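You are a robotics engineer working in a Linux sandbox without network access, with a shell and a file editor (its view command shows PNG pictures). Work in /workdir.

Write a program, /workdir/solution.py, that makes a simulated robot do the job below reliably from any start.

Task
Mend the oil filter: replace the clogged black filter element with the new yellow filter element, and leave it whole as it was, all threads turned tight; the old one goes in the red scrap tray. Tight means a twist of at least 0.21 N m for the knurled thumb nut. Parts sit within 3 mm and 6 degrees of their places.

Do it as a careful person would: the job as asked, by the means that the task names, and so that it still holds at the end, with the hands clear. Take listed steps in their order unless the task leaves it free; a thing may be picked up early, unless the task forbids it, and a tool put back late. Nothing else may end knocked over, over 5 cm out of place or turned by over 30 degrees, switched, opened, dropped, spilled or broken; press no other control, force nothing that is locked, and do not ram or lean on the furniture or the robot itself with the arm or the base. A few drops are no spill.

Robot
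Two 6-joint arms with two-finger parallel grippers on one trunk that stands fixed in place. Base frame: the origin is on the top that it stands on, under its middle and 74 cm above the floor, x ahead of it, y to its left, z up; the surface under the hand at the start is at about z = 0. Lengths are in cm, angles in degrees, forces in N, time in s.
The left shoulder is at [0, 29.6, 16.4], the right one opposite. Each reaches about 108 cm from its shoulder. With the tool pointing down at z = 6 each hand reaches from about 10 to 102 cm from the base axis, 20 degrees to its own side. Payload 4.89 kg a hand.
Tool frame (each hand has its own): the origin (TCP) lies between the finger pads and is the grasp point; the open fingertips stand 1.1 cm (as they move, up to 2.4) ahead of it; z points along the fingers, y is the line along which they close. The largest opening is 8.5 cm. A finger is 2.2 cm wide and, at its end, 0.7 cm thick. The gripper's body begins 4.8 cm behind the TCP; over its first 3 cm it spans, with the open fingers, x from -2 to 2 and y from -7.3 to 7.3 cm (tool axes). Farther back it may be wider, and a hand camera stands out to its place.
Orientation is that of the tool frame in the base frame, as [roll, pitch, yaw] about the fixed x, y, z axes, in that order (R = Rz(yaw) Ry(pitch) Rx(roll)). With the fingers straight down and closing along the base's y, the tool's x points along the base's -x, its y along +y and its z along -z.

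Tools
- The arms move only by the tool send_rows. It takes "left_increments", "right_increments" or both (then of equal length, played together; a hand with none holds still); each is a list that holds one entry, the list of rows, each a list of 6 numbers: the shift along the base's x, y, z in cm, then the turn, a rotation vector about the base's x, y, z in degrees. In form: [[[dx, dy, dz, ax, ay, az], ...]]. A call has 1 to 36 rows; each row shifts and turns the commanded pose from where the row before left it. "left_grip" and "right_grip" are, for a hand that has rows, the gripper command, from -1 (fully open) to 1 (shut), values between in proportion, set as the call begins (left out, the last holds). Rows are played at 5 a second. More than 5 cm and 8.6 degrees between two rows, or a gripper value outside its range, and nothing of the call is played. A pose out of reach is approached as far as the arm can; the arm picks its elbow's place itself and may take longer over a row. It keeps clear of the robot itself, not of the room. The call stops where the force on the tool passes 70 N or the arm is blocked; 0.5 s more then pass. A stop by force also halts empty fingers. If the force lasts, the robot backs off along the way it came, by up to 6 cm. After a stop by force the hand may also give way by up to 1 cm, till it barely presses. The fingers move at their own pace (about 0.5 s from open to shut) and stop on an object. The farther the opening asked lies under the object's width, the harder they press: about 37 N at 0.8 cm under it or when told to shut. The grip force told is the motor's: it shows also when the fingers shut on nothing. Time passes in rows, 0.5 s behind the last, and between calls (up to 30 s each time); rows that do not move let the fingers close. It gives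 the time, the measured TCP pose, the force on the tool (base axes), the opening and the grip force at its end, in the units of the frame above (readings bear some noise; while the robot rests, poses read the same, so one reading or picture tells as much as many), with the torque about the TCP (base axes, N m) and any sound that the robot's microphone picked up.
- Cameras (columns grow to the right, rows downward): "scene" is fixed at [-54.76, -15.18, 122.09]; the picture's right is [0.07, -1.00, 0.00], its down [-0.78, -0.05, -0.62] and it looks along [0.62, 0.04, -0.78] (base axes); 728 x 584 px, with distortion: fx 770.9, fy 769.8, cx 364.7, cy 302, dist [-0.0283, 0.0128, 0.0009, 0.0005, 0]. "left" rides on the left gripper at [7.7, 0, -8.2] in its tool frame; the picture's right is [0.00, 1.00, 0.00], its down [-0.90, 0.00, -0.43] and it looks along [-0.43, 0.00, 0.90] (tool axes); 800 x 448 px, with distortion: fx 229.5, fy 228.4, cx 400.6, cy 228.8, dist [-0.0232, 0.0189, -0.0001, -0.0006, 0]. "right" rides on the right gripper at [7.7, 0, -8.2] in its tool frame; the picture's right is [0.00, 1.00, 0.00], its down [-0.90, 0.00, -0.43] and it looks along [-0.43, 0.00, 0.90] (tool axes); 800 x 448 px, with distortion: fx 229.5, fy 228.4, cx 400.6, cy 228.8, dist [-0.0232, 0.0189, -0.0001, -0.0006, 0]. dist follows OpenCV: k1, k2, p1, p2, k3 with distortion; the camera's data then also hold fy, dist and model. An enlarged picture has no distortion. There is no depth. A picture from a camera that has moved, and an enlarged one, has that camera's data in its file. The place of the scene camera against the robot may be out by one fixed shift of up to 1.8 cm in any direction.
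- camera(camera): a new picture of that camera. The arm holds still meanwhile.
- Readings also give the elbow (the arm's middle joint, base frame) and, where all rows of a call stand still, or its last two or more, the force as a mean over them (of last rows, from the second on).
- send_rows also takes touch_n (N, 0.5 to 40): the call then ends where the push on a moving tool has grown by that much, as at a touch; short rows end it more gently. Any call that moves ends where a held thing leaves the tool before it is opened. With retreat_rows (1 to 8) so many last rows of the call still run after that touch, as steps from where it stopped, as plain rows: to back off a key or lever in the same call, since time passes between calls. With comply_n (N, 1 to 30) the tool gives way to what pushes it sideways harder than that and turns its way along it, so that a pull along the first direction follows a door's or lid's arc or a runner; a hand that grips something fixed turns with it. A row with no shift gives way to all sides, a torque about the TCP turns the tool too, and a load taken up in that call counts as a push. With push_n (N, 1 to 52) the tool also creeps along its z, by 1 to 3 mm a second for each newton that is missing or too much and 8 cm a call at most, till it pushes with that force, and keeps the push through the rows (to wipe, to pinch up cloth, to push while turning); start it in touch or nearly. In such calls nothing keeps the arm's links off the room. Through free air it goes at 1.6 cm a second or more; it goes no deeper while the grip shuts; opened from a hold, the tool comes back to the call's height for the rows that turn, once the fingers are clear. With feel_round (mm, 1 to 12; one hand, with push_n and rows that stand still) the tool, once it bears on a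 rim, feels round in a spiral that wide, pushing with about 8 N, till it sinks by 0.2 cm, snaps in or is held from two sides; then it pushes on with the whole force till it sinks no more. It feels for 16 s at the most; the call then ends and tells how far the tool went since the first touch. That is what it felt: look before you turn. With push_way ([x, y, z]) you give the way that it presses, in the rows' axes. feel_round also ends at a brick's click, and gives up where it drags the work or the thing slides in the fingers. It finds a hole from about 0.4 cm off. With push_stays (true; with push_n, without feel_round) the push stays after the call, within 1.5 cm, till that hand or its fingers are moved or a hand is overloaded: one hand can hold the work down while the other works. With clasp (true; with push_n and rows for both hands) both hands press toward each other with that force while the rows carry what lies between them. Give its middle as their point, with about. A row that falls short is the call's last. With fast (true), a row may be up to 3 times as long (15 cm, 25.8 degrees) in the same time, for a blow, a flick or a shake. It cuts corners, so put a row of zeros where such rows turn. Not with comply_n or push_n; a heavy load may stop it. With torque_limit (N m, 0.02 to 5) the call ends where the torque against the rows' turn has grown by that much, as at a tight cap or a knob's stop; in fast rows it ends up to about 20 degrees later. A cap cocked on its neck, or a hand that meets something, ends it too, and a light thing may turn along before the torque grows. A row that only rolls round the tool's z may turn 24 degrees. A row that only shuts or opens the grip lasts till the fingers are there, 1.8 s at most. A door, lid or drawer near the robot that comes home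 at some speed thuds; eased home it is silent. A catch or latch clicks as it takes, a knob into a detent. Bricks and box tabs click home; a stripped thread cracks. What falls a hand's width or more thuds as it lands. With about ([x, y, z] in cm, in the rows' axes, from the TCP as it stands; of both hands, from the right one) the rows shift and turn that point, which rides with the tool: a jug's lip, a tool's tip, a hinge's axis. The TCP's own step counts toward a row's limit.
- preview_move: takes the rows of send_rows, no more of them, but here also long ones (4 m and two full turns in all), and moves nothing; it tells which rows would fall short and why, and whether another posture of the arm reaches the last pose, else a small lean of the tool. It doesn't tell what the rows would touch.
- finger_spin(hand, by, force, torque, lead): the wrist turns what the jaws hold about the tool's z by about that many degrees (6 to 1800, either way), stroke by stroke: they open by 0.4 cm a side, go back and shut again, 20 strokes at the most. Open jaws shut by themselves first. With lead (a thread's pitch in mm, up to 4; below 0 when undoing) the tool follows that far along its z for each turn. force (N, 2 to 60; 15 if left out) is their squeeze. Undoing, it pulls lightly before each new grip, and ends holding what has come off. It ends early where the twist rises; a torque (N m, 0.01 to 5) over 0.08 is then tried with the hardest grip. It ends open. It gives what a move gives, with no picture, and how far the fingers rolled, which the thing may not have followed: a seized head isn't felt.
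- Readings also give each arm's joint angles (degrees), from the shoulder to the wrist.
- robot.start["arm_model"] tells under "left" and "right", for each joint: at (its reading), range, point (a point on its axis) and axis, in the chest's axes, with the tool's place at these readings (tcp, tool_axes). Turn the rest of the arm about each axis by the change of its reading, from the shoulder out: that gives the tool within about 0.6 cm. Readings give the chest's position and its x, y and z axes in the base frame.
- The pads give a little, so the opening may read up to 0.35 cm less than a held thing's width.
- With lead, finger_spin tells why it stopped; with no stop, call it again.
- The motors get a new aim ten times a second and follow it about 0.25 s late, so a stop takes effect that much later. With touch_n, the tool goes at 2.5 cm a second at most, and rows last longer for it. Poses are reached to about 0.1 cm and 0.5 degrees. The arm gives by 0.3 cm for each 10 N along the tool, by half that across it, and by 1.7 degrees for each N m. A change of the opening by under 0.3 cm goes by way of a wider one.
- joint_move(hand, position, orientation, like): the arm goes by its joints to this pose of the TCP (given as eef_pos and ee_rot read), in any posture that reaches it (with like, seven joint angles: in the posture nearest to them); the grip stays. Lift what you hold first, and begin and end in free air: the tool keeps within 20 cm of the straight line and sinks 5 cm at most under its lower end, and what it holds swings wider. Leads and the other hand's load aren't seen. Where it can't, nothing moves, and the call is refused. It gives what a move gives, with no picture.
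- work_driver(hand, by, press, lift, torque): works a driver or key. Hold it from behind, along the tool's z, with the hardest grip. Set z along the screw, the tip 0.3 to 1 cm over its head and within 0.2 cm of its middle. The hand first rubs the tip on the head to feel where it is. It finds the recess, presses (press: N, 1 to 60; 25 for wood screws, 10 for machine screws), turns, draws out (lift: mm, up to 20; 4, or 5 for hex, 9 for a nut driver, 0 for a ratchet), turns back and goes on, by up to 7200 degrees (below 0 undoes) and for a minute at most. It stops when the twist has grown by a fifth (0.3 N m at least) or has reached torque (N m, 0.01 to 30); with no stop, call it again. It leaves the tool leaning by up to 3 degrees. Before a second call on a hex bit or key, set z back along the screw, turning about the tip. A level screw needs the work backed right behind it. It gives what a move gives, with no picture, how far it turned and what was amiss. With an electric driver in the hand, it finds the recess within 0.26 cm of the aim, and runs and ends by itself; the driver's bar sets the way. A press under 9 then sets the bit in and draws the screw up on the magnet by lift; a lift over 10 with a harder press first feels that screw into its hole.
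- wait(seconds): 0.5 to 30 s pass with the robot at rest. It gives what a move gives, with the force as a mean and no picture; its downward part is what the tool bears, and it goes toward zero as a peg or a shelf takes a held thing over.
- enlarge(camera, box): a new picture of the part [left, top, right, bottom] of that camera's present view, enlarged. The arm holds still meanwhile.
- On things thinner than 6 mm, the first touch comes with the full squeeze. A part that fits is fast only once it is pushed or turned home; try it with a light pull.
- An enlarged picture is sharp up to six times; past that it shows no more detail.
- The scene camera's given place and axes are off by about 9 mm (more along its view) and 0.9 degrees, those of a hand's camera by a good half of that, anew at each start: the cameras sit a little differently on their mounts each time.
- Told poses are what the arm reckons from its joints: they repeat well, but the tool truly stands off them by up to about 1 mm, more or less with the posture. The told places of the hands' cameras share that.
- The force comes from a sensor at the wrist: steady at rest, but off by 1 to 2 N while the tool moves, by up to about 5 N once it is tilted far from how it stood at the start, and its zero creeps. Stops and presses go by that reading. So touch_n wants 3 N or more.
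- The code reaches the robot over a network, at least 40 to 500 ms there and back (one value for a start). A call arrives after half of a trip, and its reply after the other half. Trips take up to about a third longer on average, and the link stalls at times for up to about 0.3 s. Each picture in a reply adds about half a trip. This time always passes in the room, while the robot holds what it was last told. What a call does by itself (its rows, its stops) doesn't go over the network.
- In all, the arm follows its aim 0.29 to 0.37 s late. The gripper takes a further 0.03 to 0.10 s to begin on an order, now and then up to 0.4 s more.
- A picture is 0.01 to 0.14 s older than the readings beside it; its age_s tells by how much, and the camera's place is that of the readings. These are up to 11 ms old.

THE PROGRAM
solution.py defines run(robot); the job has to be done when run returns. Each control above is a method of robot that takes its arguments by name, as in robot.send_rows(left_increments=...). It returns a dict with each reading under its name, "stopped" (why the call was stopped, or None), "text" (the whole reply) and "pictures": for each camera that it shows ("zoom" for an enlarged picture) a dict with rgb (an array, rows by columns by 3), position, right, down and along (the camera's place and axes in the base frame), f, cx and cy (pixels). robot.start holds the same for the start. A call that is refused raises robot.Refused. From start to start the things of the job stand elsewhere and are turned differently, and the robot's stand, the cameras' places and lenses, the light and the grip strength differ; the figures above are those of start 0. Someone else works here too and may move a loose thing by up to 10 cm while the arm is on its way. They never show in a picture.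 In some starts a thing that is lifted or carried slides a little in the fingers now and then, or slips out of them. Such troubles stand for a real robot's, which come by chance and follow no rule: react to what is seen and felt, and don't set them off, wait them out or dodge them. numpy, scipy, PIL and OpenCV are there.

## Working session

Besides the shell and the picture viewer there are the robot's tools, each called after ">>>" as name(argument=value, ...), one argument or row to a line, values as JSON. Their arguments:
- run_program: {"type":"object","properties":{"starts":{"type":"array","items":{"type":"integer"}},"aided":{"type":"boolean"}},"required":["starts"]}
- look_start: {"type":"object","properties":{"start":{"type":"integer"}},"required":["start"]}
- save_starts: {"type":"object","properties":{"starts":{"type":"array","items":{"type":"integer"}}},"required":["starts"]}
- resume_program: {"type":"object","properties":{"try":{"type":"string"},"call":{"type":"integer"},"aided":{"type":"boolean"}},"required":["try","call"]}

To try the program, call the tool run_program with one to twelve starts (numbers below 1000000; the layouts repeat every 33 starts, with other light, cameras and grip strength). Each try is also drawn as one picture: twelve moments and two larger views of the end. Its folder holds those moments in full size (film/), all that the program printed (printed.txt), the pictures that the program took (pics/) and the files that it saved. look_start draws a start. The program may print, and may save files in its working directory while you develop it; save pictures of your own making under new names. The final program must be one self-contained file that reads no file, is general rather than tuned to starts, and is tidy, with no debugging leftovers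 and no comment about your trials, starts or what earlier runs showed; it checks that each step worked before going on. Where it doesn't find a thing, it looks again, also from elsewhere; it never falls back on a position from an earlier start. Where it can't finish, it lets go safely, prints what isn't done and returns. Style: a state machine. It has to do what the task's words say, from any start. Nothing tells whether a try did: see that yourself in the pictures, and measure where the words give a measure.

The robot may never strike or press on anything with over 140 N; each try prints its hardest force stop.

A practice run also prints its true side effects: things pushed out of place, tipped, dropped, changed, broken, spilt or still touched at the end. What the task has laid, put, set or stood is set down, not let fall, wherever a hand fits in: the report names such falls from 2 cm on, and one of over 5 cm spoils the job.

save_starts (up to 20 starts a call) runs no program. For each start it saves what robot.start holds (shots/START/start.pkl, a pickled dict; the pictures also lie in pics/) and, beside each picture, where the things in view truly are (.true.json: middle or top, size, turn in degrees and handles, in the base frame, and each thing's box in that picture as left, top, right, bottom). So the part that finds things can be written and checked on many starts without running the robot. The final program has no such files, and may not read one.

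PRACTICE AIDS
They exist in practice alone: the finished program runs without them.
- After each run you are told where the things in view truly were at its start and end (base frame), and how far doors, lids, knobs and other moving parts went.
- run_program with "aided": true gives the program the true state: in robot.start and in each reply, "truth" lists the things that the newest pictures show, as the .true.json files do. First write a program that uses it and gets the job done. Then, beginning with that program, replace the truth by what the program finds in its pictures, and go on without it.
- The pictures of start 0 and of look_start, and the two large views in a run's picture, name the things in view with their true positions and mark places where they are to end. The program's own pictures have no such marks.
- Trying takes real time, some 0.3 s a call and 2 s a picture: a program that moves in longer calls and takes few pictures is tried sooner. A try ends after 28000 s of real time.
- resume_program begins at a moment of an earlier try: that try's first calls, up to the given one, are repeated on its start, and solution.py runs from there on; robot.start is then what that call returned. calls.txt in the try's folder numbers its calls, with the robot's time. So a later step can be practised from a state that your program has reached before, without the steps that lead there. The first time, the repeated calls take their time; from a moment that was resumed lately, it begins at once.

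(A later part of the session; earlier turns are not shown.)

```bash
cd /workdir && wc -l src/*.py && cat src/10_body.py src/20_hand.py
```

```text
  177 src/10_body.py
  170 src/20_hand.py
  335 src/30_see.py
  240 src/40_bench.py
  190 src/50_eyes.py
  368 src/60_work.py
  149 src/70_job.py
 1629 total
"""Replace the element of the oil filter.

The right hand undoes the thumb nut, lifts the housing, scraps the old element,
fits the new one and closes the filter again.  The left hand fetches whatever
lies too near the right arm's base.  Lengths are in cm, angles in degrees.
A pose is [x, y, z, yaw, pitch, roll]; with all angles zero the fingers point
down and close along y, and the hand's camera stands out toward -x.
"""
from collections import Counter, namedtuple

import cv2
import numpy as np
from scipy import ndimage
from scipy.optimize import least_squares
from scipy.spatial.distance import cdist
from scipy.spatial.transform import Rotation

UP = np.array([0.0, 0.0, 1.0])
HAND_DOWN = np.diag([-1.0, 1.0, -1.0])

# The robot.
SHOULDER_Z, UPPER_ARM, FOREARM, WRIST, TOOL = 16.4, 42.5, 39.2, 10.0, 24.2
UPPER_OFFSET, FORE_OFFSET, WRIST_OFFSET = 13.8, 0.7, 13.4
WRIST_RANGE = 168.0
ARM_MARGIN = 2.4
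FULL_OPEN = 8.5
FINGER_TIP, FINGER_HALF = 2.4, 1.1


class Trouble(Exception):
    """A step did not work out; the job looks again and goes on from there."""


def unit(v):
    return v / np.linalg.norm(v, axis=-1, keepdims=True)


def wrap(angle):
    return (angle + 180.0) % 360.0 - 180.0


def pose(xy, z, yaw, pitch=0.0, roll=0.0):
    return np.array([xy[0], xy[1], z, yaw, pitch, roll], float)


def raised(p, dz):
    return p + np.array([0, 0, dz, 0, 0, 0])


def axes_of(p):
    """The tool's axes (as columns) at one pose or many."""
    return Rotation.from_euler("ZYX", np.asarray(p)[..., 3:], degrees=True).as_matrix() @ HAND_DOWN


def turn_of(p):
    """The turn that takes a thing from upright to pose p."""
    return axes_of(p) @ HAND_DOWN


def angles_of(axes):
    return Rotation.from_matrix(axes @ HAND_DOWN).as_euler("ZYX", degrees=True)


def between(a, b, step=2.0, turn=8.0):
    """Poses from a (left out) to b, no farther apart than step and turn."""
    count = max(1, np.linalg.norm(b[:3] - a[:3]) / step, np.linalg.norm(b[3:] - a[3:]) / turn)
    return np.linspace(a, b, int(np.ceil(count)) + 1)[1:]


def apart(a, b):
    """How far two places are from each other, seen from above."""
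    return np.linalg.norm(np.asarray(a)[..., :2] - np.asarray(b)[..., :2], axis=-1)


def chain(a, b, radius, count):
    """Balls (x, y, z, radius) in a row from a to b."""
    centres = np.moveaxis(np.linspace(np.asarray(a, float), np.asarray(b, float), count), 0, -2)
    return np.concatenate([centres, np.full(centres.shape[:-1] + (1,), radius)], -1)


def gap(balls, others):
    """Least distance between each set of balls (n, m, 4) and the balls others (k, 4)."""
    if not len(others):
        return np.full(len(balls), np.inf)
    flat = balls.reshape(-1, 4)
    nearest = (cdist(flat[:, :3], others[:, :3]) - others[:, 3]).min(1) - flat[:, 3]
    return nearest.reshape(len(balls), -1).min(1)


MAST = np.vstack([chain([-1.2, 0, 11.6], [-15, 0, 75], 2.3, 28),
                  chain([-9, -1.4, 11], [4.2, -1.4, 11], 1.5, 8),
                  chain([-9, 1.4, 11], [4.2, 1.4, 11], 1.5, 8),
                  chain([0, 0, 1], [-1, 0, 6], 5.0, 3),
                  chain([-14, -2.5, 84], [-14, 2.5, 84], 7.0, 3)])


def gripper_balls(opening):
    """The gripper and its camera as balls in the tool frame; the last eight are the fingers."""
    half = opening / 2
    balls = [chain([0, -3, -6.8], [0, 3, -6.8], 2.0, 4),
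             chain([0, 0, -10.5], [0, 0, -TOOL - 2], 4.0, 7),
             chain([8.0, 0, -9.0], [5.0, 0, -12.0], 2.2, 3)]
    balls += [chain([0, side * (half + 1.6), -3.6], [0, side * (4.9 + half / 4), -6.4 - half / 2], 1.5, 3)
              for side in (-1, 1)]
    balls += [chain([0, side * (half + 0.3), 1.2], [0, side * (half + 0.6), -2.4], 1.2, 4) for side in (-1, 1)]
    return np.vstack(balls)


class Linkage:
    """Where the links of one arm lie for given poses of its tool."""

    def __init__(self, base, side):
        self.base = np.array([base[0], base[1], SHOULDER_Z])
        self.side = side

    def facing(self, p):
        """The direction in which the arm faces for the pose or poses p."""
        wrist = p[..., :3] - TOOL * axes_of(p)[..., 2] - self.base
        sine = WRIST_OFFSET / np.maximum(np.hypot(wrist[..., 0], wrist[..., 1]), WRIST_OFFSET)
        bearing = wrap(np.degrees(np.arctan2(wrist[..., 1], wrist[..., 0])) - 60 * self.side) + 60 * self.side
        return bearing - self.side * np.degrees(np.arcsin(sine))

    def unwound(self, p):
        """The same pose, with the yaw that the wrist's joint can reach."""
        p = np.array(p, float)
        facing = self.facing(p)
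        p[..., 3] = facing + wrap(p[..., 3] - facing)
        return p

    def rest_pose(self, facing):
        """Folded up high over its own base, above the way of the other arm."""
        ahead = np.array([np.cos(np.radians(facing)), np.sin(np.radians(facing)), 0])
        return pose(self.base + 25 * ahead + self.side * WRIST_OFFSET * np.cross(UP, ahead), 64, facing)

    def balls(self, poses, opening):
        """Balls of the inner links, the forearm and the hand, and which poses are in reach."""
        axes = axes_of(poses)
        facing = self.facing(poses)
        ahead = np.stack([np.cos(np.radians(facing)), np.sin(np.radians(facing)), 0 * facing], -1)
        inward = self.side * np.cross(UP, ahead)
        wrist = poses[:, :3] - TOOL * axes[:, :, 2]
        link = unit(np.cross(axes[:, :, 2], self.side * inward))
        knee = wrist - WRIST * link
        out, high = ((knee - self.base) * ahead).sum(1), knee[:, 2] - SHOULDER_Z
        span = np.hypot(out, high)
        cosine = (UPPER_ARM ** 2 + span ** 2 - FOREARM ** 2) / (2 * UPPER_ARM * span)
        lean = np.arctan2(out, high) - np.arccos(np.clip(cosine, -1, 1))
        elbow = self.base + UPPER_ARM * (np.sin(lean)[:, None] * ahead + np.cos(lean)[:, None] * UP)
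        base = np.broadcast_to(self.base, elbow.shape)
        fore_end = knee - (WRIST_OFFSET - FORE_OFFSET) * inward
        inner = np.concatenate([
            chain(base - 17 * UP, base - 15 * UP, 7.7, 2), chain(base - 10 * UP, base + UP, 6.2, 4),
            chain(base, base + (UPPER_OFFSET + 1) * inward, 6.6, 6),
            chain(base + UPPER_OFFSET * inward, elbow + UPPER_OFFSET * inward, 5.2, 13)], 1)
        middle = np.concatenate([chain(elbow + (UPPER_OFFSET + 1) * inward, elbow, 6.6, 5),
                                 chain(elbow, fore_end, 4.5, 13)], 1)
        grip = gripper_balls(opening)
        grip = np.concatenate([poses[:, None, :3] + np.einsum("nij,mj->nmi", axes, grip[:, :3]),
                               np.broadcast_to(grip[:, 3:], (len(poses), len(grip), 1))], 2)
        hand = np.concatenate([chain(fore_end - 2 * inward, knee, 4.4, 5),
                               chain(knee - 2 * link, wrist, 4.4, 5), grip], 1)
        reach = ((span > 17) & (span < UPPER_ARM + FOREARM - 2) & (((wrist - self.base) * ahead).sum(1) > 8)
                 & (np.abs(poses[:, 3] - facing) < WRIST_RANGE))
        return inner, middle, hand, reach

    def as_obstacle(self, p):
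        """The whole arm at pose p, with the margin that the other arm keeps from it."""
        return np.concatenate(self.balls(p[None], FULL_OPEN)[:3], 1)[0] + [0, 0, 0, ARM_MARGIN]

    def clearance(self, poses, opening, obstacles):
        """For each pose, how far the arm keeps from the obstacles, the table and itself."""
        inner, middle, hand, reach = self.balls(np.atleast_2d(poses), opening)
        own = (np.linalg.norm(hand[:, :, None, :3] - inner[:, None, :, :3], axis=3)
               - hand[:, :, None, 3] - inner[:, None, :, 3]).min((1, 2))
        moving = np.concatenate([inner[:, 6:], middle, hand], 1)
        table = (moving[:, :-8, 2] - moving[:, :-8, 3]).min(1) + 1.0
        return np.where(reach, np.min([own, table, gap(moving, obstacles)], 0), -10.0)


class Hand:
    """One arm: its moves, its readings and its camera.

    load is the part that it carries, and grasp the part's pose as seen from the hand.
    """

    def __init__(self, robot, name):
        self.robot, self.name = robot, name
        base = np.add(robot.start["arm_model"][name]["point"][0], robot.start["chest position"])
        self.links = Linkage(base, 1 if name == "right" else -1)
        self.reading = robot.start
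        self.aim = self.measured()
        self.opening = FULL_OPEN
        self.resting = None
        self.mount = np.zeros(6)
        self.white = np.ones(3)
        self.load = None
        self.grasp = None

    def read(self, what):
        return np.array(self.reading[f"{self.name}_{what}"], float)

    def measured(self):
        axes = Rotation.from_euler("xyz", self.read("ee_rot"), degrees=True).as_matrix()
        return self.links.unwound(np.r_[self.read("eef_pos"), angles_of(axes)])

    def balls(self):
        return self.links.as_obstacle(self.aim)

    def play(self, poses, opening=None, pause=0, still=0, **options):
        """Go through the poses; returns why the arm stopped short, or None.

        pause and still are rows at rest before and after the move.
        """
        poses = [self.aim] * pause + list(poses)
        poses = np.array([self.aim] + poses + poses[-1:] * still)
        if opening is not None:
            options[f"{self.name}_grip"] = 1 - 2 * opening / FULL_OPEN
            self.opening = opening or self.opening
        axes = axes_of(poses)
        turns = Rotation.from_matrix(axes[1:] @ axes[:-1].transpose(0, 2, 1)).as_rotvec(degrees=True)
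        rows = np.hstack([np.diff(poses[:, :3], axis=0), turns]).round(6)
        for part in np.array_split(np.arange(len(rows)), -(-len(rows) // 36)):
            self.reading = self.robot.send_rows(**{f"{self.name}_increments": [rows[part].tolist()]}, **options)
            options.pop(f"{self.name}_grip", None)
            stopped = self.reading["stopped"]
            self.aim = poses[part[-1] + 1]
            if stopped or np.abs(self.measured() - self.aim)[:3].max() > 1.0:
                self.aim = self.measured()
                return stopped or "fell short"
        return None

    def follow(self, poses, **options):
        """Go through poses that have to be reached; an arm that is stopped backs off along its way."""
        way = np.array([self.aim, *poses])
        stopped = self.play(poses, **options)
        if stopped:
            if "blocked" in stopped:
                reached = np.linalg.norm(way - self.aim, axis=1).argmin()
                self.play(between(self.aim, way[max(reached - 2, 0)]))
            raise Trouble(f"the {self.name} arm stopped: {stopped}")

    def move(self, goal):
        self.follow(between(self.aim, goal, 3.0))

    def settle(self, goal, within=0.04):
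        """Move to goal and trim off what the joints' friction leaves over."""
        self.move(goal)
        for _ in range(3):
            error = goal - self.measured()
            if (np.abs(error) < (within, within, 0.15, 2.0, 0.35, 0.35)).all():
                break
            self.move(self.aim + 0.9 * error)
        self.aim = goal

    def feel(self, dz, force=4.0, step=0.5):
        """Move up or down till something is felt; returns whether it was."""
        return self.play(between(self.aim, raised(self.aim, dz), step), touch_n=force) is not None

    def open(self, opening):
        self.play([self.aim], opening=min(opening, FULL_OPEN))
        self.load = None

    def shut(self):
        self.play([self.aim], opening=0)
        self.opening = float(self.read("grip_width"))
        return self.opening

    def rest(self):
        """Stand still for a moment and take fresh readings."""
        self.reading = self.robot.wait(seconds=0.5)

    def rise_to(self, z):
        self.move(np.r_[self.aim[:2], z, self.aim[3:]])

    def route(self, goal, obstacles):
        """A clear way to goal: straight if possible, else by one point in between."""
        start = self.aim

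        def way(*points):
            legs = zip((start,) + points, points + (goal,))
            return np.vstack([between(a, b, 3.0) for a, b in legs])

        ends = self.links.clearance(np.array([start, goal]), self.opening, obstacles).min()
        enough = min(2.0, ends - 0.3)
        ways = [way()]
        spots = [(x, y) for x in range(14, 45, 6) for y in range(-36, 31, 6)]
        spots.sort(key=lambda xy: np.linalg.norm(xy - start[:2]) + np.linalg.norm(xy - goal[:2]))
        for xy in spots:
            middle = np.r_[xy, (start[2:] + goal[2:]) / 2]
            ways += [way(middle), way(np.r_[middle[:3], start[3:]], np.r_[middle[:3], goal[3:]])]
        best, best_clearance = None, min(0.0, enough)
        for poses in ways:
            clearance = self.links.clearance(poses, self.opening, obstacles).min()
            if clearance > best_clearance:
                best, best_clearance = poses, clearance
            if clearance >= enough:
                break
        if best is None:
            raise Trouble(f"no clear way for the {self.name} arm")
        return best

    def note_grasp(self, p):
        """Note that the load is at pose p just now."""
        now = self.measured()
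        axis = turn_of(p)[:, 2] @ turn_of(now)
        self.grasp = np.r_[(p[:3] - now[:3]) @ turn_of(now), np.degrees(np.arctan2(axis[0], axis[2]))]

    def load_pose(self):
        now = self.measured()
        return np.r_[now[:3] + turn_of(now) @ self.grasp[:3], now[3], now[4] + self.grasp[3], now[5]]

    def pose_for(self, p):
        """The hand's pose that brings its load to pose p."""
        goal = pose(p, p[2], p[3], wrap(p[4] - self.grasp[3]))
        goal[:3] -= turn_of(goal) @ self.grasp[:3]
        return goal

    def view(self):
        view = View(self.robot.camera(camera=self.name)["pictures"][self.name], self.mount, self.white)
        now, half = self.measured(), self.opening / 2 + 1.2
        fingers = np.array([[x, side * y, z] for side in (-1, 1)
                            for x, y, z in ((1.2, half, FINGER_TIP), (2, 7.5, -4.8), (-20, 7.5, -4.8))])
        view.hide(now[:3] + fingers @ axes_of(now).T)
        if self.load:
            view.hide(np.vstack(self.load.shape.points(self.load_pose())))
        return view

    def close_view(self, shape, p):
        """An enlarged picture of a thing that is at about pose p."""
        whole = self.whole_view()
        pixels = whole.project(np.vstack(shape.points(p)))
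        least = np.array([40, 36])
        half = np.maximum(np.ptp(pixels, axis=0) / 2 + 1.3 / whole.pixel_size(p), least)
        middle = np.clip((pixels.min(0) + pixels.max(0)) / 2, least, whole.size - least)
        box = np.clip(np.r_[middle - half, middle + half], 0, np.tile(whole.size, 2))
        reply = self.robot.enlarge(camera=self.name, box=[int(v) for v in box])
        return View(reply["pictures"]["zoom"], self.mount, self.white)

    def whole_view(self):
        """The geometry of the camera's present view, without a picture."""
        start, picture = self.robot.start, dict(self.robot.start["pictures"][self.name])
        then = Rotation.from_euler("xyz", start[f"{self.name}_ee_rot"], degrees=True).as_matrix()
        now = self.measured()
        turn = axes_of(now) @ then.T
        picture["position"] = now[:3] + turn @ (picture["position"] - np.array(start[f"{self.name}_eef_pos"]))
        picture.update({axis: turn @ picture[axis] for axis in ("right", "down", "along")})
        return View(picture, self.mount, self.white)
```

```bash
cd /workdir && cat src/40_bench.py
```

```text
TRAVEL_Z = 19.8
STUD_TIP = 13.2
PLATE_RADIUS = 8.6
TRAY_FLOOR = 0.4
TRAY_HALF = np.array([6.2, 7.2])
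YAWS = np.arange(-180.0, 180.0, 15.0)
ROOMY = 2.0
REST_FACINGS = {"left": (-45, -60, -75, -90), "right": (45, 60, 75, 90, -60, -75, -90)}
FILTER, TABLE, HAND, LOST = "on the filter", "on the table", "in a hand", "not found"

Stance = namedtuple("Stance", "goal other_facing room merit")


def pad_at(point, yaw, lean):
    """The pose that has the point as far inside the finger pads as the table under their tips allows."""
    grip = pose(point, point[2], yaw, lean)
    cosine, sine, height = np.cos(np.radians(lean)), np.sin(np.radians(abs(lean))), point[2] - 0.25
    from_side = min(height / (cosine + sine), FINGER_HALF)
    from_tip = min((height - from_side * sine) / cosine, FINGER_TIP - 0.3)
    grip[:3] -= axes_of(grip) @ (np.sign(-lean) * (FINGER_HALF - from_side), 0, FINGER_TIP - from_tip)
    return grip


def set_down_pitch(held_at):
    """The pitch at which a part can be set down that has this pitch in the fingers: upright if the hand leans so far."""
    return next((pitch for pitch in (0, 90, -90) if -50 < wrap(pitch - held_at) < 62), 180)


class Part:
    """A part of the filter, and where it is thought to be.

    grip is how far above its middle the TCP takes it, and seat the height of its middle when fitted.
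    least holds the support and the likeness that it must have in a picture to count as seen.
    The pitch of its pose is 0 when it stands, 90 when it lies and 180 when it is upside down.
    slack is how much of their safety margins the fingers give up to get at it in a corner.
    """

    def __init__(self, name, shape, radius, height, grip, seat, least):
        self.name, self.shape, self.least = name, shape, least
        self.radius, self.height, self.grip, self.seat = radius, height, grip, seat
        self.place, self.pose = FILTER, None
        self.slack, self.misses = 0.0, 0

    @property
    def opening(self):
        return min(2 * self.radius + 2.4 - self.slack, FULL_OPEN)

    def upright(self):
        return abs(self.pose[4]) < 20

    def top(self):
        return np.vstack(self.shape.points(self.pose))[:, 2].max()

    def middle(self, pitch):
        """How high its middle is above what it rests on, at this pitch."""
        return self.radius if abs(abs(pitch) - 90) < 45 else self.height / 2

    def propped(self, p):
        """Whether at pose p it does not rest level on the table."""
        return p[4] % 90 != 0 or 0 < abs(p[2] - self.middle(p[4])) < 3

    def rests(self):
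        """The ways in which it may rest on the table, as (height of its middle, yaw, pitch)."""
        turns = [(0, 0)] + [(yaw, 90) for yaw in range(0, 360, 45)] + [(0, 180)] * (self.height < 2 * self.radius)
        return [(self.middle(pitch), yaw, pitch) for yaw, pitch in turns]

    def balls(self):
        half = max(self.height / 2 - 0.6 * self.radius, 0) * turn_of(self.pose)[:, 2]
        return chain(self.pose[:3] - half, self.pose[:3] + half, self.radius + 0.2, 3)

    def grips_from_above(self, p):
        """Poses at which a hand that points straight down takes it, when it stands at pose p."""
        return np.array([pose(p, p[2] + self.grip, yaw) for yaw in YAWS])

    def grips(self, p):
        """All poses at which a hand may take it at pose p, and what each costs.

        A hand that leans toward a fallen part's top end can stand it up; any other only moves it.
        """
        if abs(p[4]) < 20:
            grips = np.array([pose(p, p[2] + self.grip, yaw, lean) for lean in (0, -12, -22) for yaw in YAWS])
            return grips, 0.04 * np.abs(grips[:, 4])
        if abs(p[4]) > 160:
            grips = np.array([pad_at(p[:3], yaw, lean) for lean in (45, 55, -35) for yaw in YAWS])
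            return grips, np.zeros(len(grips))
        point = p[:3] + self.height / 10 * turn_of(p)[:, 2]
        ways = [(p[3] + turn, lean, set_down_pitch(sign * p[4] - lean))
                for turn, sign in ((0, 1), (180, -1)) for lean in (-45, -32, -18, 0, 18, 32, 45, 58)]
        ways = [(yaw, lean, 1.4 * (pitch != 0) + 0.005 * abs(lean)) for yaw, lean, pitch in ways if pitch != 180]
        return np.array([pad_at(point, yaw, lean) for yaw, lean, _ in ways]), np.array(ways)[:, 2]


class Bench:
    """What stands where, and how the arms get about among it."""

    def __init__(self, robot):
        self.right, self.left = Hand(robot, "right"), Hand(robot, "left")
        self.nut = Part("thumb nut", NUT_SHAPE, 1.6, 1.7, 1.65, 12.85, (0.8, 0.15))
        self.housing = Part("housing", HOUSING_SHAPE, 2.9, 7.8, 0.9, 8.1, (0.5, 0.4))
        self.old = Part("old element", Shape("black", *ELEMENT_PIECES), 2.2, 5.8, 1.9, 7.1, (0.7, 0.0))
        self.new = Part("new element", Shape("yellow", *ELEMENT_PIECES), 2.2, 5.8, 1.9, 7.1, (0.7, 0.25))
        self.new.place = LOST
        self.parts = [self.nut, self.housing, self.old, self.new]
        self.stud = self.tray = None
        self.leaflet = self.wall = np.zeros((0, 4))
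        self.taken_spots = []
        self.dice = np.random.default_rng(0)

    def other(self, hand):
        return self.left if hand is self.right else self.right

    def obstacles(self, skip=None):
        """All that stands on the table as balls, but for the part or the FILTER's column to skip."""
        balls = [self.leaflet, self.wall]
        balls += [part.balls() for part in self.parts if part.place == TABLE and part is not skip]
        if self.stud is not None:
            balls.append(np.c_[turned((6.0, 0.8))[::4] + (*self.stud, 0), np.full(12, 2.5)])
            if skip != FILTER:
                balls.append(chain((*self.stud, 3), (*self.stud, 10.7), 3.2, 4))
        if self.tray is not None:
            corners = TRAY_SHAPE.points(self.tray)[0][[1, 3, 7, 5]] - 1.0 * UP
            balls += [chain(a, b, 1.0, 7) for a, b in zip(corners, np.roll(corners, 1, 0))]
        balls = np.vstack(balls)
        if isinstance(skip, Part):
            balls[np.linalg.norm(balls[:, :3] - skip.pose[:3], axis=1) < 10, 3] -= skip.slack
        return np.vstack([MAST, balls])

    def clearances(self, hand, goals, opening, skip=None):
        """The room that the arm has when it comes down to each goal, for each way that the other arm may face."""
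        other = self.other(hand)
        goals = hand.links.unwound(goals)
        tops = goals.copy()
        tops[:, 2] = np.maximum(tops[:, 2], TRAVEL_Z + 1)
        ways = np.linspace(goals, tops, 4).reshape(-1, 6)
        among_things = hand.links.clearance(ways, opening, self.obstacles(skip))
        moving = np.concatenate(hand.links.balls(ways, opening)[:3], 1)
        from_other = [gap(moving, other.links.as_obstacle(other.links.rest_pose(facing)))
                      for facing in REST_FACINGS[other.name]]
        return np.minimum(among_things, from_other).reshape(-1, 4, len(goals)).min(1)

    def stance(self, hand, goals, opening, skip=None, cost=0.0):
        """The best of the goals to come down to from above."""
        other = self.other(hand)
        facings, goals = np.array(REST_FACINGS[other.name]), hand.links.unwound(goals)
        room = self.clearances(hand, goals, opening, skip)
        merit = np.where(room < -0.3, room - 10, np.minimum(room, ROOMY + 0.6)) - cost
        score = merit - 0.001 * np.abs(goals[:, 3] - hand.aim[3]) - 0.4 * (facings != other.resting)[:, None]
        way, best = np.unravel_index(score.argmax(), score.shape)
        return Stance(goals[best], facings[way], room[way, best], merit[way, best])

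    def hover(self, hand, goals, opening, skip=None, cost=0.0):
        """Go to above the best of the goals, and return that goal."""
        goal, facing, room, _ = self.stance(hand, goals, opening, skip, cost)
        if room < -0.3:
            raise Trouble(f"no room for the {hand.name} hand")
        self.park(self.other(hand), facing)
        self.travel(hand, np.r_[goal[:2], max(goal[2], self.travel_height(hand, goal)), goal[3:]])
        return goal

    @staticmethod
    def travel_height(hand, p):
        """How high the hand must be, turned as at pose p, to pass over the filter with its load."""
        if not hand.load:
            return TRAVEL_Z
        reach = np.linalg.norm(hand.grasp[:3]) + np.hypot(hand.load.radius, hand.load.height / 2) * (abs(p[4]) > 5)
        return max(TRAVEL_Z, STUD_TIP + 1.5 + max(reach, hand.load.height / 2 - hand.grasp[2]))

    def travel(self, hand, goal):
        """Go to a pose that lies above all the work, by a clear way."""
        if hand.resting is not None:
            side = hand.links.side
            self.park(hand, side * float(np.clip(side * hand.links.facing(goal), 45, 75)))
            hand.resting = None
        if goal[2] > hand.aim[2] + 0.3 and hand.aim[2] < TRAVEL_Z + 3:
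            hand.rise_to(min(goal[2], TRAVEL_Z + 3))
        hand.follow(hand.route(goal, np.vstack([self.obstacles(), self.other(hand).balls()])))

    def park(self, hand, facing):
        """Fold the arm up over its own base, facing this way."""
        if hand.resting is None:
            side = hand.links.side
            first = side * float(np.clip(side * hand.links.facing(hand.aim), 45 if hand is self.left else -20, 75))
            self.travel(hand, hand.links.rest_pose(first))
            hand.resting = first
        if facing != hand.resting:
            facings = np.linspace(hand.resting, facing, int(abs(facing - hand.resting) / 6) + 2)[1:]
            hand.follow([hand.links.rest_pose(angle) for angle in facings])
            hand.resting = facing

    @staticmethod
    def set_downs(hand, xy, z, pitch=0.0):
        """Poses of the hand that bring its load's middle to this place, at this pitch."""
        return np.array([hand.pose_for(pose(xy, z, yaw, pitch)) for yaw in YAWS])

    def behind_leaflet(self, eye, p):
        """Whether the leaflet stands between two places."""
        return gap(chain(eye[:3], p[:3], 0, 40)[None], self.leaflet)[0] < -0.5

    def spots_for(self, part):
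        """Free places for the part, the roomiest near the filter first."""
        things = np.vstack([self.obstacles()] + [[*arm.links.base[:2], 0, 12] for arm in (self.left, self.right)]
                           + [[*self.stud, 0, PLATE_RADIUS - 2], [*self.tray[:2], 0, TRAY_HALF[1]]]
                           + [[*xy, 0, 0] for xy in self.taken_spots])
        things = things[things[:, 2] < 16]
        spots = np.mgrid[8:52:2.0, -36:30:2.0].reshape(2, -1).T
        room = (cdist(spots, things[:, :2]) - things[:, 3]).min(1) - part.radius
        order = np.argsort(0.3 * apart(spots, self.stud) + np.maximum(7 - room, 0) + 2 * np.maximum(4 - room, 0))
        return [xy for xy in spots[order][room[order] > 1.5] if not self.behind_leaflet((*self.stud, 3), (*xy, 3))]

    def free_spot(self, hand, pitch):
        """A place where the hand can set its load down at this pitch and the right hand can take it on.

        Returns it with the poses of the hand that will do there.
        """
        part = hand.load
        z = part.middle(pitch)
        spots, most, best = self.spots_for(part), 0.3, None
        for xy in spots[:30] + spots[30:330:3]:
            goals = self.set_downs(hand, xy, z, pitch)
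            room = self.clearances(hand, goals, part.opening).max(0)
            if pitch:
                for index in np.flatnonzero(room > most):
                    retakes, cost = part.grips(pose(xy, z, YAWS[index], pitch))
                    room[index] = min(room[index], self.stance(self.right, retakes[cost < 1], part.opening).room)
            elif room.max() > most:
                retakes = part.grips_from_above(pose(xy, z, 0))
                room = np.minimum(room, self.stance(self.right, retakes, part.opening).room)
            if room.max() > most:
                most, best = room.max() + 0.2, (xy, goals[room > min(room.max(), ROOMY) - 0.2])
            if most > ROOMY + 0.5:
                break
        if best is None:
            raise Trouble(f"no free place for the {part.name}")
        return best

    def in_tray(self, part):
        inward = (part.pose[:3] - self.tray[:3]) @ turn_of(self.tray)
        return part.place == TABLE and (np.abs(inward[:2]) < TRAY_HALF - 1.5).all()
```

```bash
cd /workdir && cat src/50_eyes.py
```

```text
STATIONS = ((32, -22), (34, 4), (21, -9))
LOOKOUTS = ((22, -6, 0), (30, -22, 0), (34, 6, 0), (30, -12, 180), (24, 8, 180), (20, -14, 90), (24, 0, -90),
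            (28, -26, 90), (34, -4, 90))
LOOKOUT_Z = 40.0
TRAY_RESTS = [(1.4, yaw, 0) for yaw in (0, 45, 90, 135)]


class Lookout(Bench):
    """Finds the things on the bench and keeps track of them."""

    def views_from_everywhere(self, hand, near=None):
        """The view from where the hand is, then from above the place near, then from all the lookouts."""
        yield hand.view()
        lookouts = [pose((x, y), LOOKOUT_Z, yaw) for x, y, yaw in LOOKOUTS]
        if near is not None:
            lookouts[:0] = [pose(near, LOOKOUT_Z - 8, hand.aim[3] + turn) for turn in (180, 90, -90)]
        for lookout in lookouts:
            goals = lookout + np.outer([0, -30, 30], [0, 0, 0, 1, 0, 0])
            if self.stance(hand, goals, hand.opening).room > 1:
                self.hover(hand, goals, hand.opening, cost=np.array([0, 0.2, 0.2]))
                yield hand.view()

    def examine(self, hand, part, guesses=None):
        """Look closely for the part at one of these poses; notes its pose and returns whether it shows.

        The part is taken to rest level, unless it fits the picture clearly better when propped up.
        """
        guesses = [part.pose] if guesses is None else guesses
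        view = hand.close_view(part.shape, guesses[0])

        def fit_from(guess, propped):
            tilted = 20 < abs(guess[4]) < 160
            if guess[2] > part.seat - 1 and not tilted:
                spread = np.array([0.25, 0.25, 0.4, 0, 3 * propped, 3 * propped])
            else:
                spread = np.array([0.5, 0.5, 0.3 * propped, 8 * tilted, 5 * propped, 0])
            for start in (guess, part.shape.rough_fit(view, guess, 3 * spread)):
                p = part.shape.fine_fit(view, start, spread)
                support, likeness = part.shape.support(view, p), part.shape.likeness(view, p)
                shows = support > part.least[0] and likeness > part.least[1]
                yield support + likeness / 2 + shows + 0.1 * (abs(p[4]) > 160) - 0.15 * propped, shows, p

        fits = [fit for guess in guesses for fit in fit_from(guess, part.propped(guess))]
        fits.sort(key=lambda fit: -fit[0])
        fits += [fit for _, _, p in fits[:4:3] for fit in fit_from(p, True)]
        _, shows, p = max(fits, key=lambda fit: fit[0])
        if shows:
            part.pose = p
        return shows

    def on_stud(self, hand, part):
        """Look whether the part is on the stud, and note it if so."""
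        heights = part.seat + np.array([0.6, 0, 1.2] if part is self.nut else [1.1, 0, 2.2])
        last = part.pose
        if self.examine(hand, part, [pose(self.stud, z, 0) for z in heights]) and apart(part.pose, self.stud) < 0.9:
            part.place = FILTER
            return True
        part.pose = last
        return False

    def shows_twice(self, hand, part, guesses):
        """Whether the part shows at one of these poses, and at the same place once more after a step aside."""
        if not self.examine(hand, part, guesses):
            return False
        first, here = part.pose, hand.aim
        steps = [here + (x, y, 0, 0, 0, 0) for x, y in ((4, 0), (-4, 0), (0, 4), (0, -4))]
        obstacles = np.vstack([self.obstacles(), self.other(hand).balls()])
        hand.move(steps[hand.links.clearance(np.array(steps), hand.opening, obstacles).argmax()])
        again = self.examine(hand, part) and apart(part.pose, first) < 0.6 and not self.behind_leaflet(here, part.pose)
        hand.move(here)
        return again

    def find(self, hand, part):
        """Look for a part that is not where it was."""
        part.place, last = LOST, part.pose
        for view in self.views_from_everywhere(hand, last):
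            if last is not None and apart(last, self.stud) < 12:
                if self.on_stud(hand, part):
                    return
                hooked = [pose(self.stud + 2.8 * np.array([np.cos(yaw), np.sin(yaw)]), 13, np.degrees(yaw), 42)
                          for yaw in np.radians(YAWS[::3])]
                if part is self.housing and self.shows_twice(hand, part, [pose(self.stud, 13, 0)] + hooked):
                    part.place = TABLE
                    return
            tried = []
            for score, p in part.shape.sightings([view], part.rests(), 20):
                if score < 0.35 or len(tried) == 3:
                    break
                if any(apart(p, earlier) < 3 for earlier in tried) or self.behind_leaflet(view.position, p):
                    continue
                tried.append(p)
                if self.shows_twice(hand, part, [p] + [pose(p, *rest) for rest in part.rests()]):
                    part.place = TABLE
                    return
        part.pose = last
        raise Trouble(f"the {part.name} is nowhere to be seen")

    def find_tray(self, hand):
        for view in self.views_from_everywhere(hand):
            sightings = TRAY_SHAPE.sightings([view], TRAY_RESTS, 25)
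            if self.tray is not None:
                again = TRAY_SHAPE.rough_fit(view, self.tray, (2, 2, 0, 10, 0, 0))
                sightings.append((TRAY_SHAPE.likeness(view, again) + 0.02, again))
            score, tray = max(sightings, key=lambda sighting: sighting[0], default=(0, None))
            if score > 0.8:
                self.tray = tray
                return
        raise Trouble("the scrap tray is nowhere to be seen")

    def measure_grasp(self, hand):
        """See how the load sits in the fingers."""
        part, expected = hand.load, hand.load_pose()
        view = hand.close_view(part.shape, expected)
        for guess in [expected] + [expected + (0, 0, dz, 0, tilt, 0) for dz in (-0.9, 0, -1.8) for tilt in (0, -12, 12)]:
            fit = part.shape.fine_fit(view, guess, (0.25, 0.1, 0.4, 0, 4, 0))
            if abs(fit[4] - expected[4]) < 2.5:
                fit = part.shape.fine_fit(view, np.r_[fit[:4], expected[4:]], (0.1, 0.06, 0.1, 0, 0, 0))
            if part.shape.support(view, fit) > part.least[0] and part.shape.likeness(view, fit) > part.least[1]:
                hand.note_grasp(fit)
                return True
        if hand.read("grip_width") < 2 * part.radius - 0.8:
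            raise Trouble(f"the {part.name} has slipped out")
        return False

    def survey(self):
        """Find the filter, the tray and the new element, and the leaflet and the wall behind them."""
        hand, views = self.right, []
        self.park(self.left, -60)
        for xy in STATIONS:
            self.travel(hand, pose(xy, LOOKOUT_Z, 0))
            views.append(hand.view())
            hand.move(hand.aim + (0, 4, 0, 0, 0, 0))
            views.append(hand.view())
        hand.white = colour_cast(views[-1].picture)
        views = [View(view.picture, hand.mount, hand.white) for view in views]
        self.map_leaflet(views)
        self.stud = self.find_filter(hand)
        for part in (self.nut, self.housing, self.old):
            part.pose = pose(self.stud, part.seat, 0)
        score, self.tray = max(TRAY_SHAPE.sightings(views, TRAY_RESTS, 25), key=lambda s: s[0], default=(0, None))
        if score < 0.6:
            self.tray = None
            self.find_tray(hand)
        for score, p in self.new.shape.sightings(views, self.new.rests()[:1])[:1]:
            if score > 0.5:
                self.new.place, self.new.pose = TABLE, p
        for view in views:
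            view.hide((self.leaflet[:, None, :3] + turned((4, 0), (4, 3))[::6]).reshape(-1, 3))
        self.wall = wall_behind(views, self.stud)
        if self.new.place == LOST:
            self.find(hand, self.new)

    def find_filter(self, hand):
        """Where the filter stands: the place at which its housing shows with the nut on top."""
        for view in self.views_from_everywhere(hand):
            for score, p in HOUSING_SHAPE.sightings([view], [(self.housing.seat, 0, 0)])[:2]:
                if (score > 0.4 and not self.behind_leaflet(view.position, p)
                        and self.examine(hand, self.nut, [pose(p, self.nut.seat, 0)])):
                    return self.nut.pose[:2]
        raise Trouble("the filter is nowhere to be seen")

    def map_leaflet(self, views):
        marks = np.vstack([marks_in_space(*pair) for pair in zip(views[::2], views[1::2])])
        robot = np.vstack([MAST, self.left.balls()])
        apart_from_robot = gap(np.c_[marks, np.zeros(len(marks))][:, None], robot) > 3
        self.leaflet = sheet_through(marks[apart_from_robot & (marks[:, 2] > 2) & (marks[:, 2] < 35)])

    def views_round_nut(self, hand):
        """Close views of the nut on the filter from all sides and two heights."""
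        views = []
        facing = hand.links.facing(pose(self.stud, TRAVEL_Z, 0))
        for turn, z, aside in ((140, 24, 3), (50, 18.5, 0), (-50, 24, -3), (-140, 18.5, 0)):
            goals = np.array([pose(self.stud, z, yaw) for yaw in YAWS])
            goals[:, :2] += aside * axes_of(goals)[:, :2, 1]
            goal = self.hover(hand, goals, hand.opening, cost=0.01 * np.abs(wrap(YAWS - facing - turn)))
            hand.move(goal)
            if not views:
                hand.white = colour_cast(hand.view().picture)
            views.append(hand.close_view(NUT_SHAPE, self.nut.pose))
        return views

    def learn_camera(self, hand, views, sway):
        """Work out from views of the nut how the hand's camera really sits."""
        mount, place, support = calibrate(NUT_SHAPE, views, pose(self.stud, self.nut.seat, 0), sway)
        if support < 0.7:
            raise Trouble(f"the {hand.name} camera's views of the nut do not agree")
        hand.mount = mount
        return place[:2]
```

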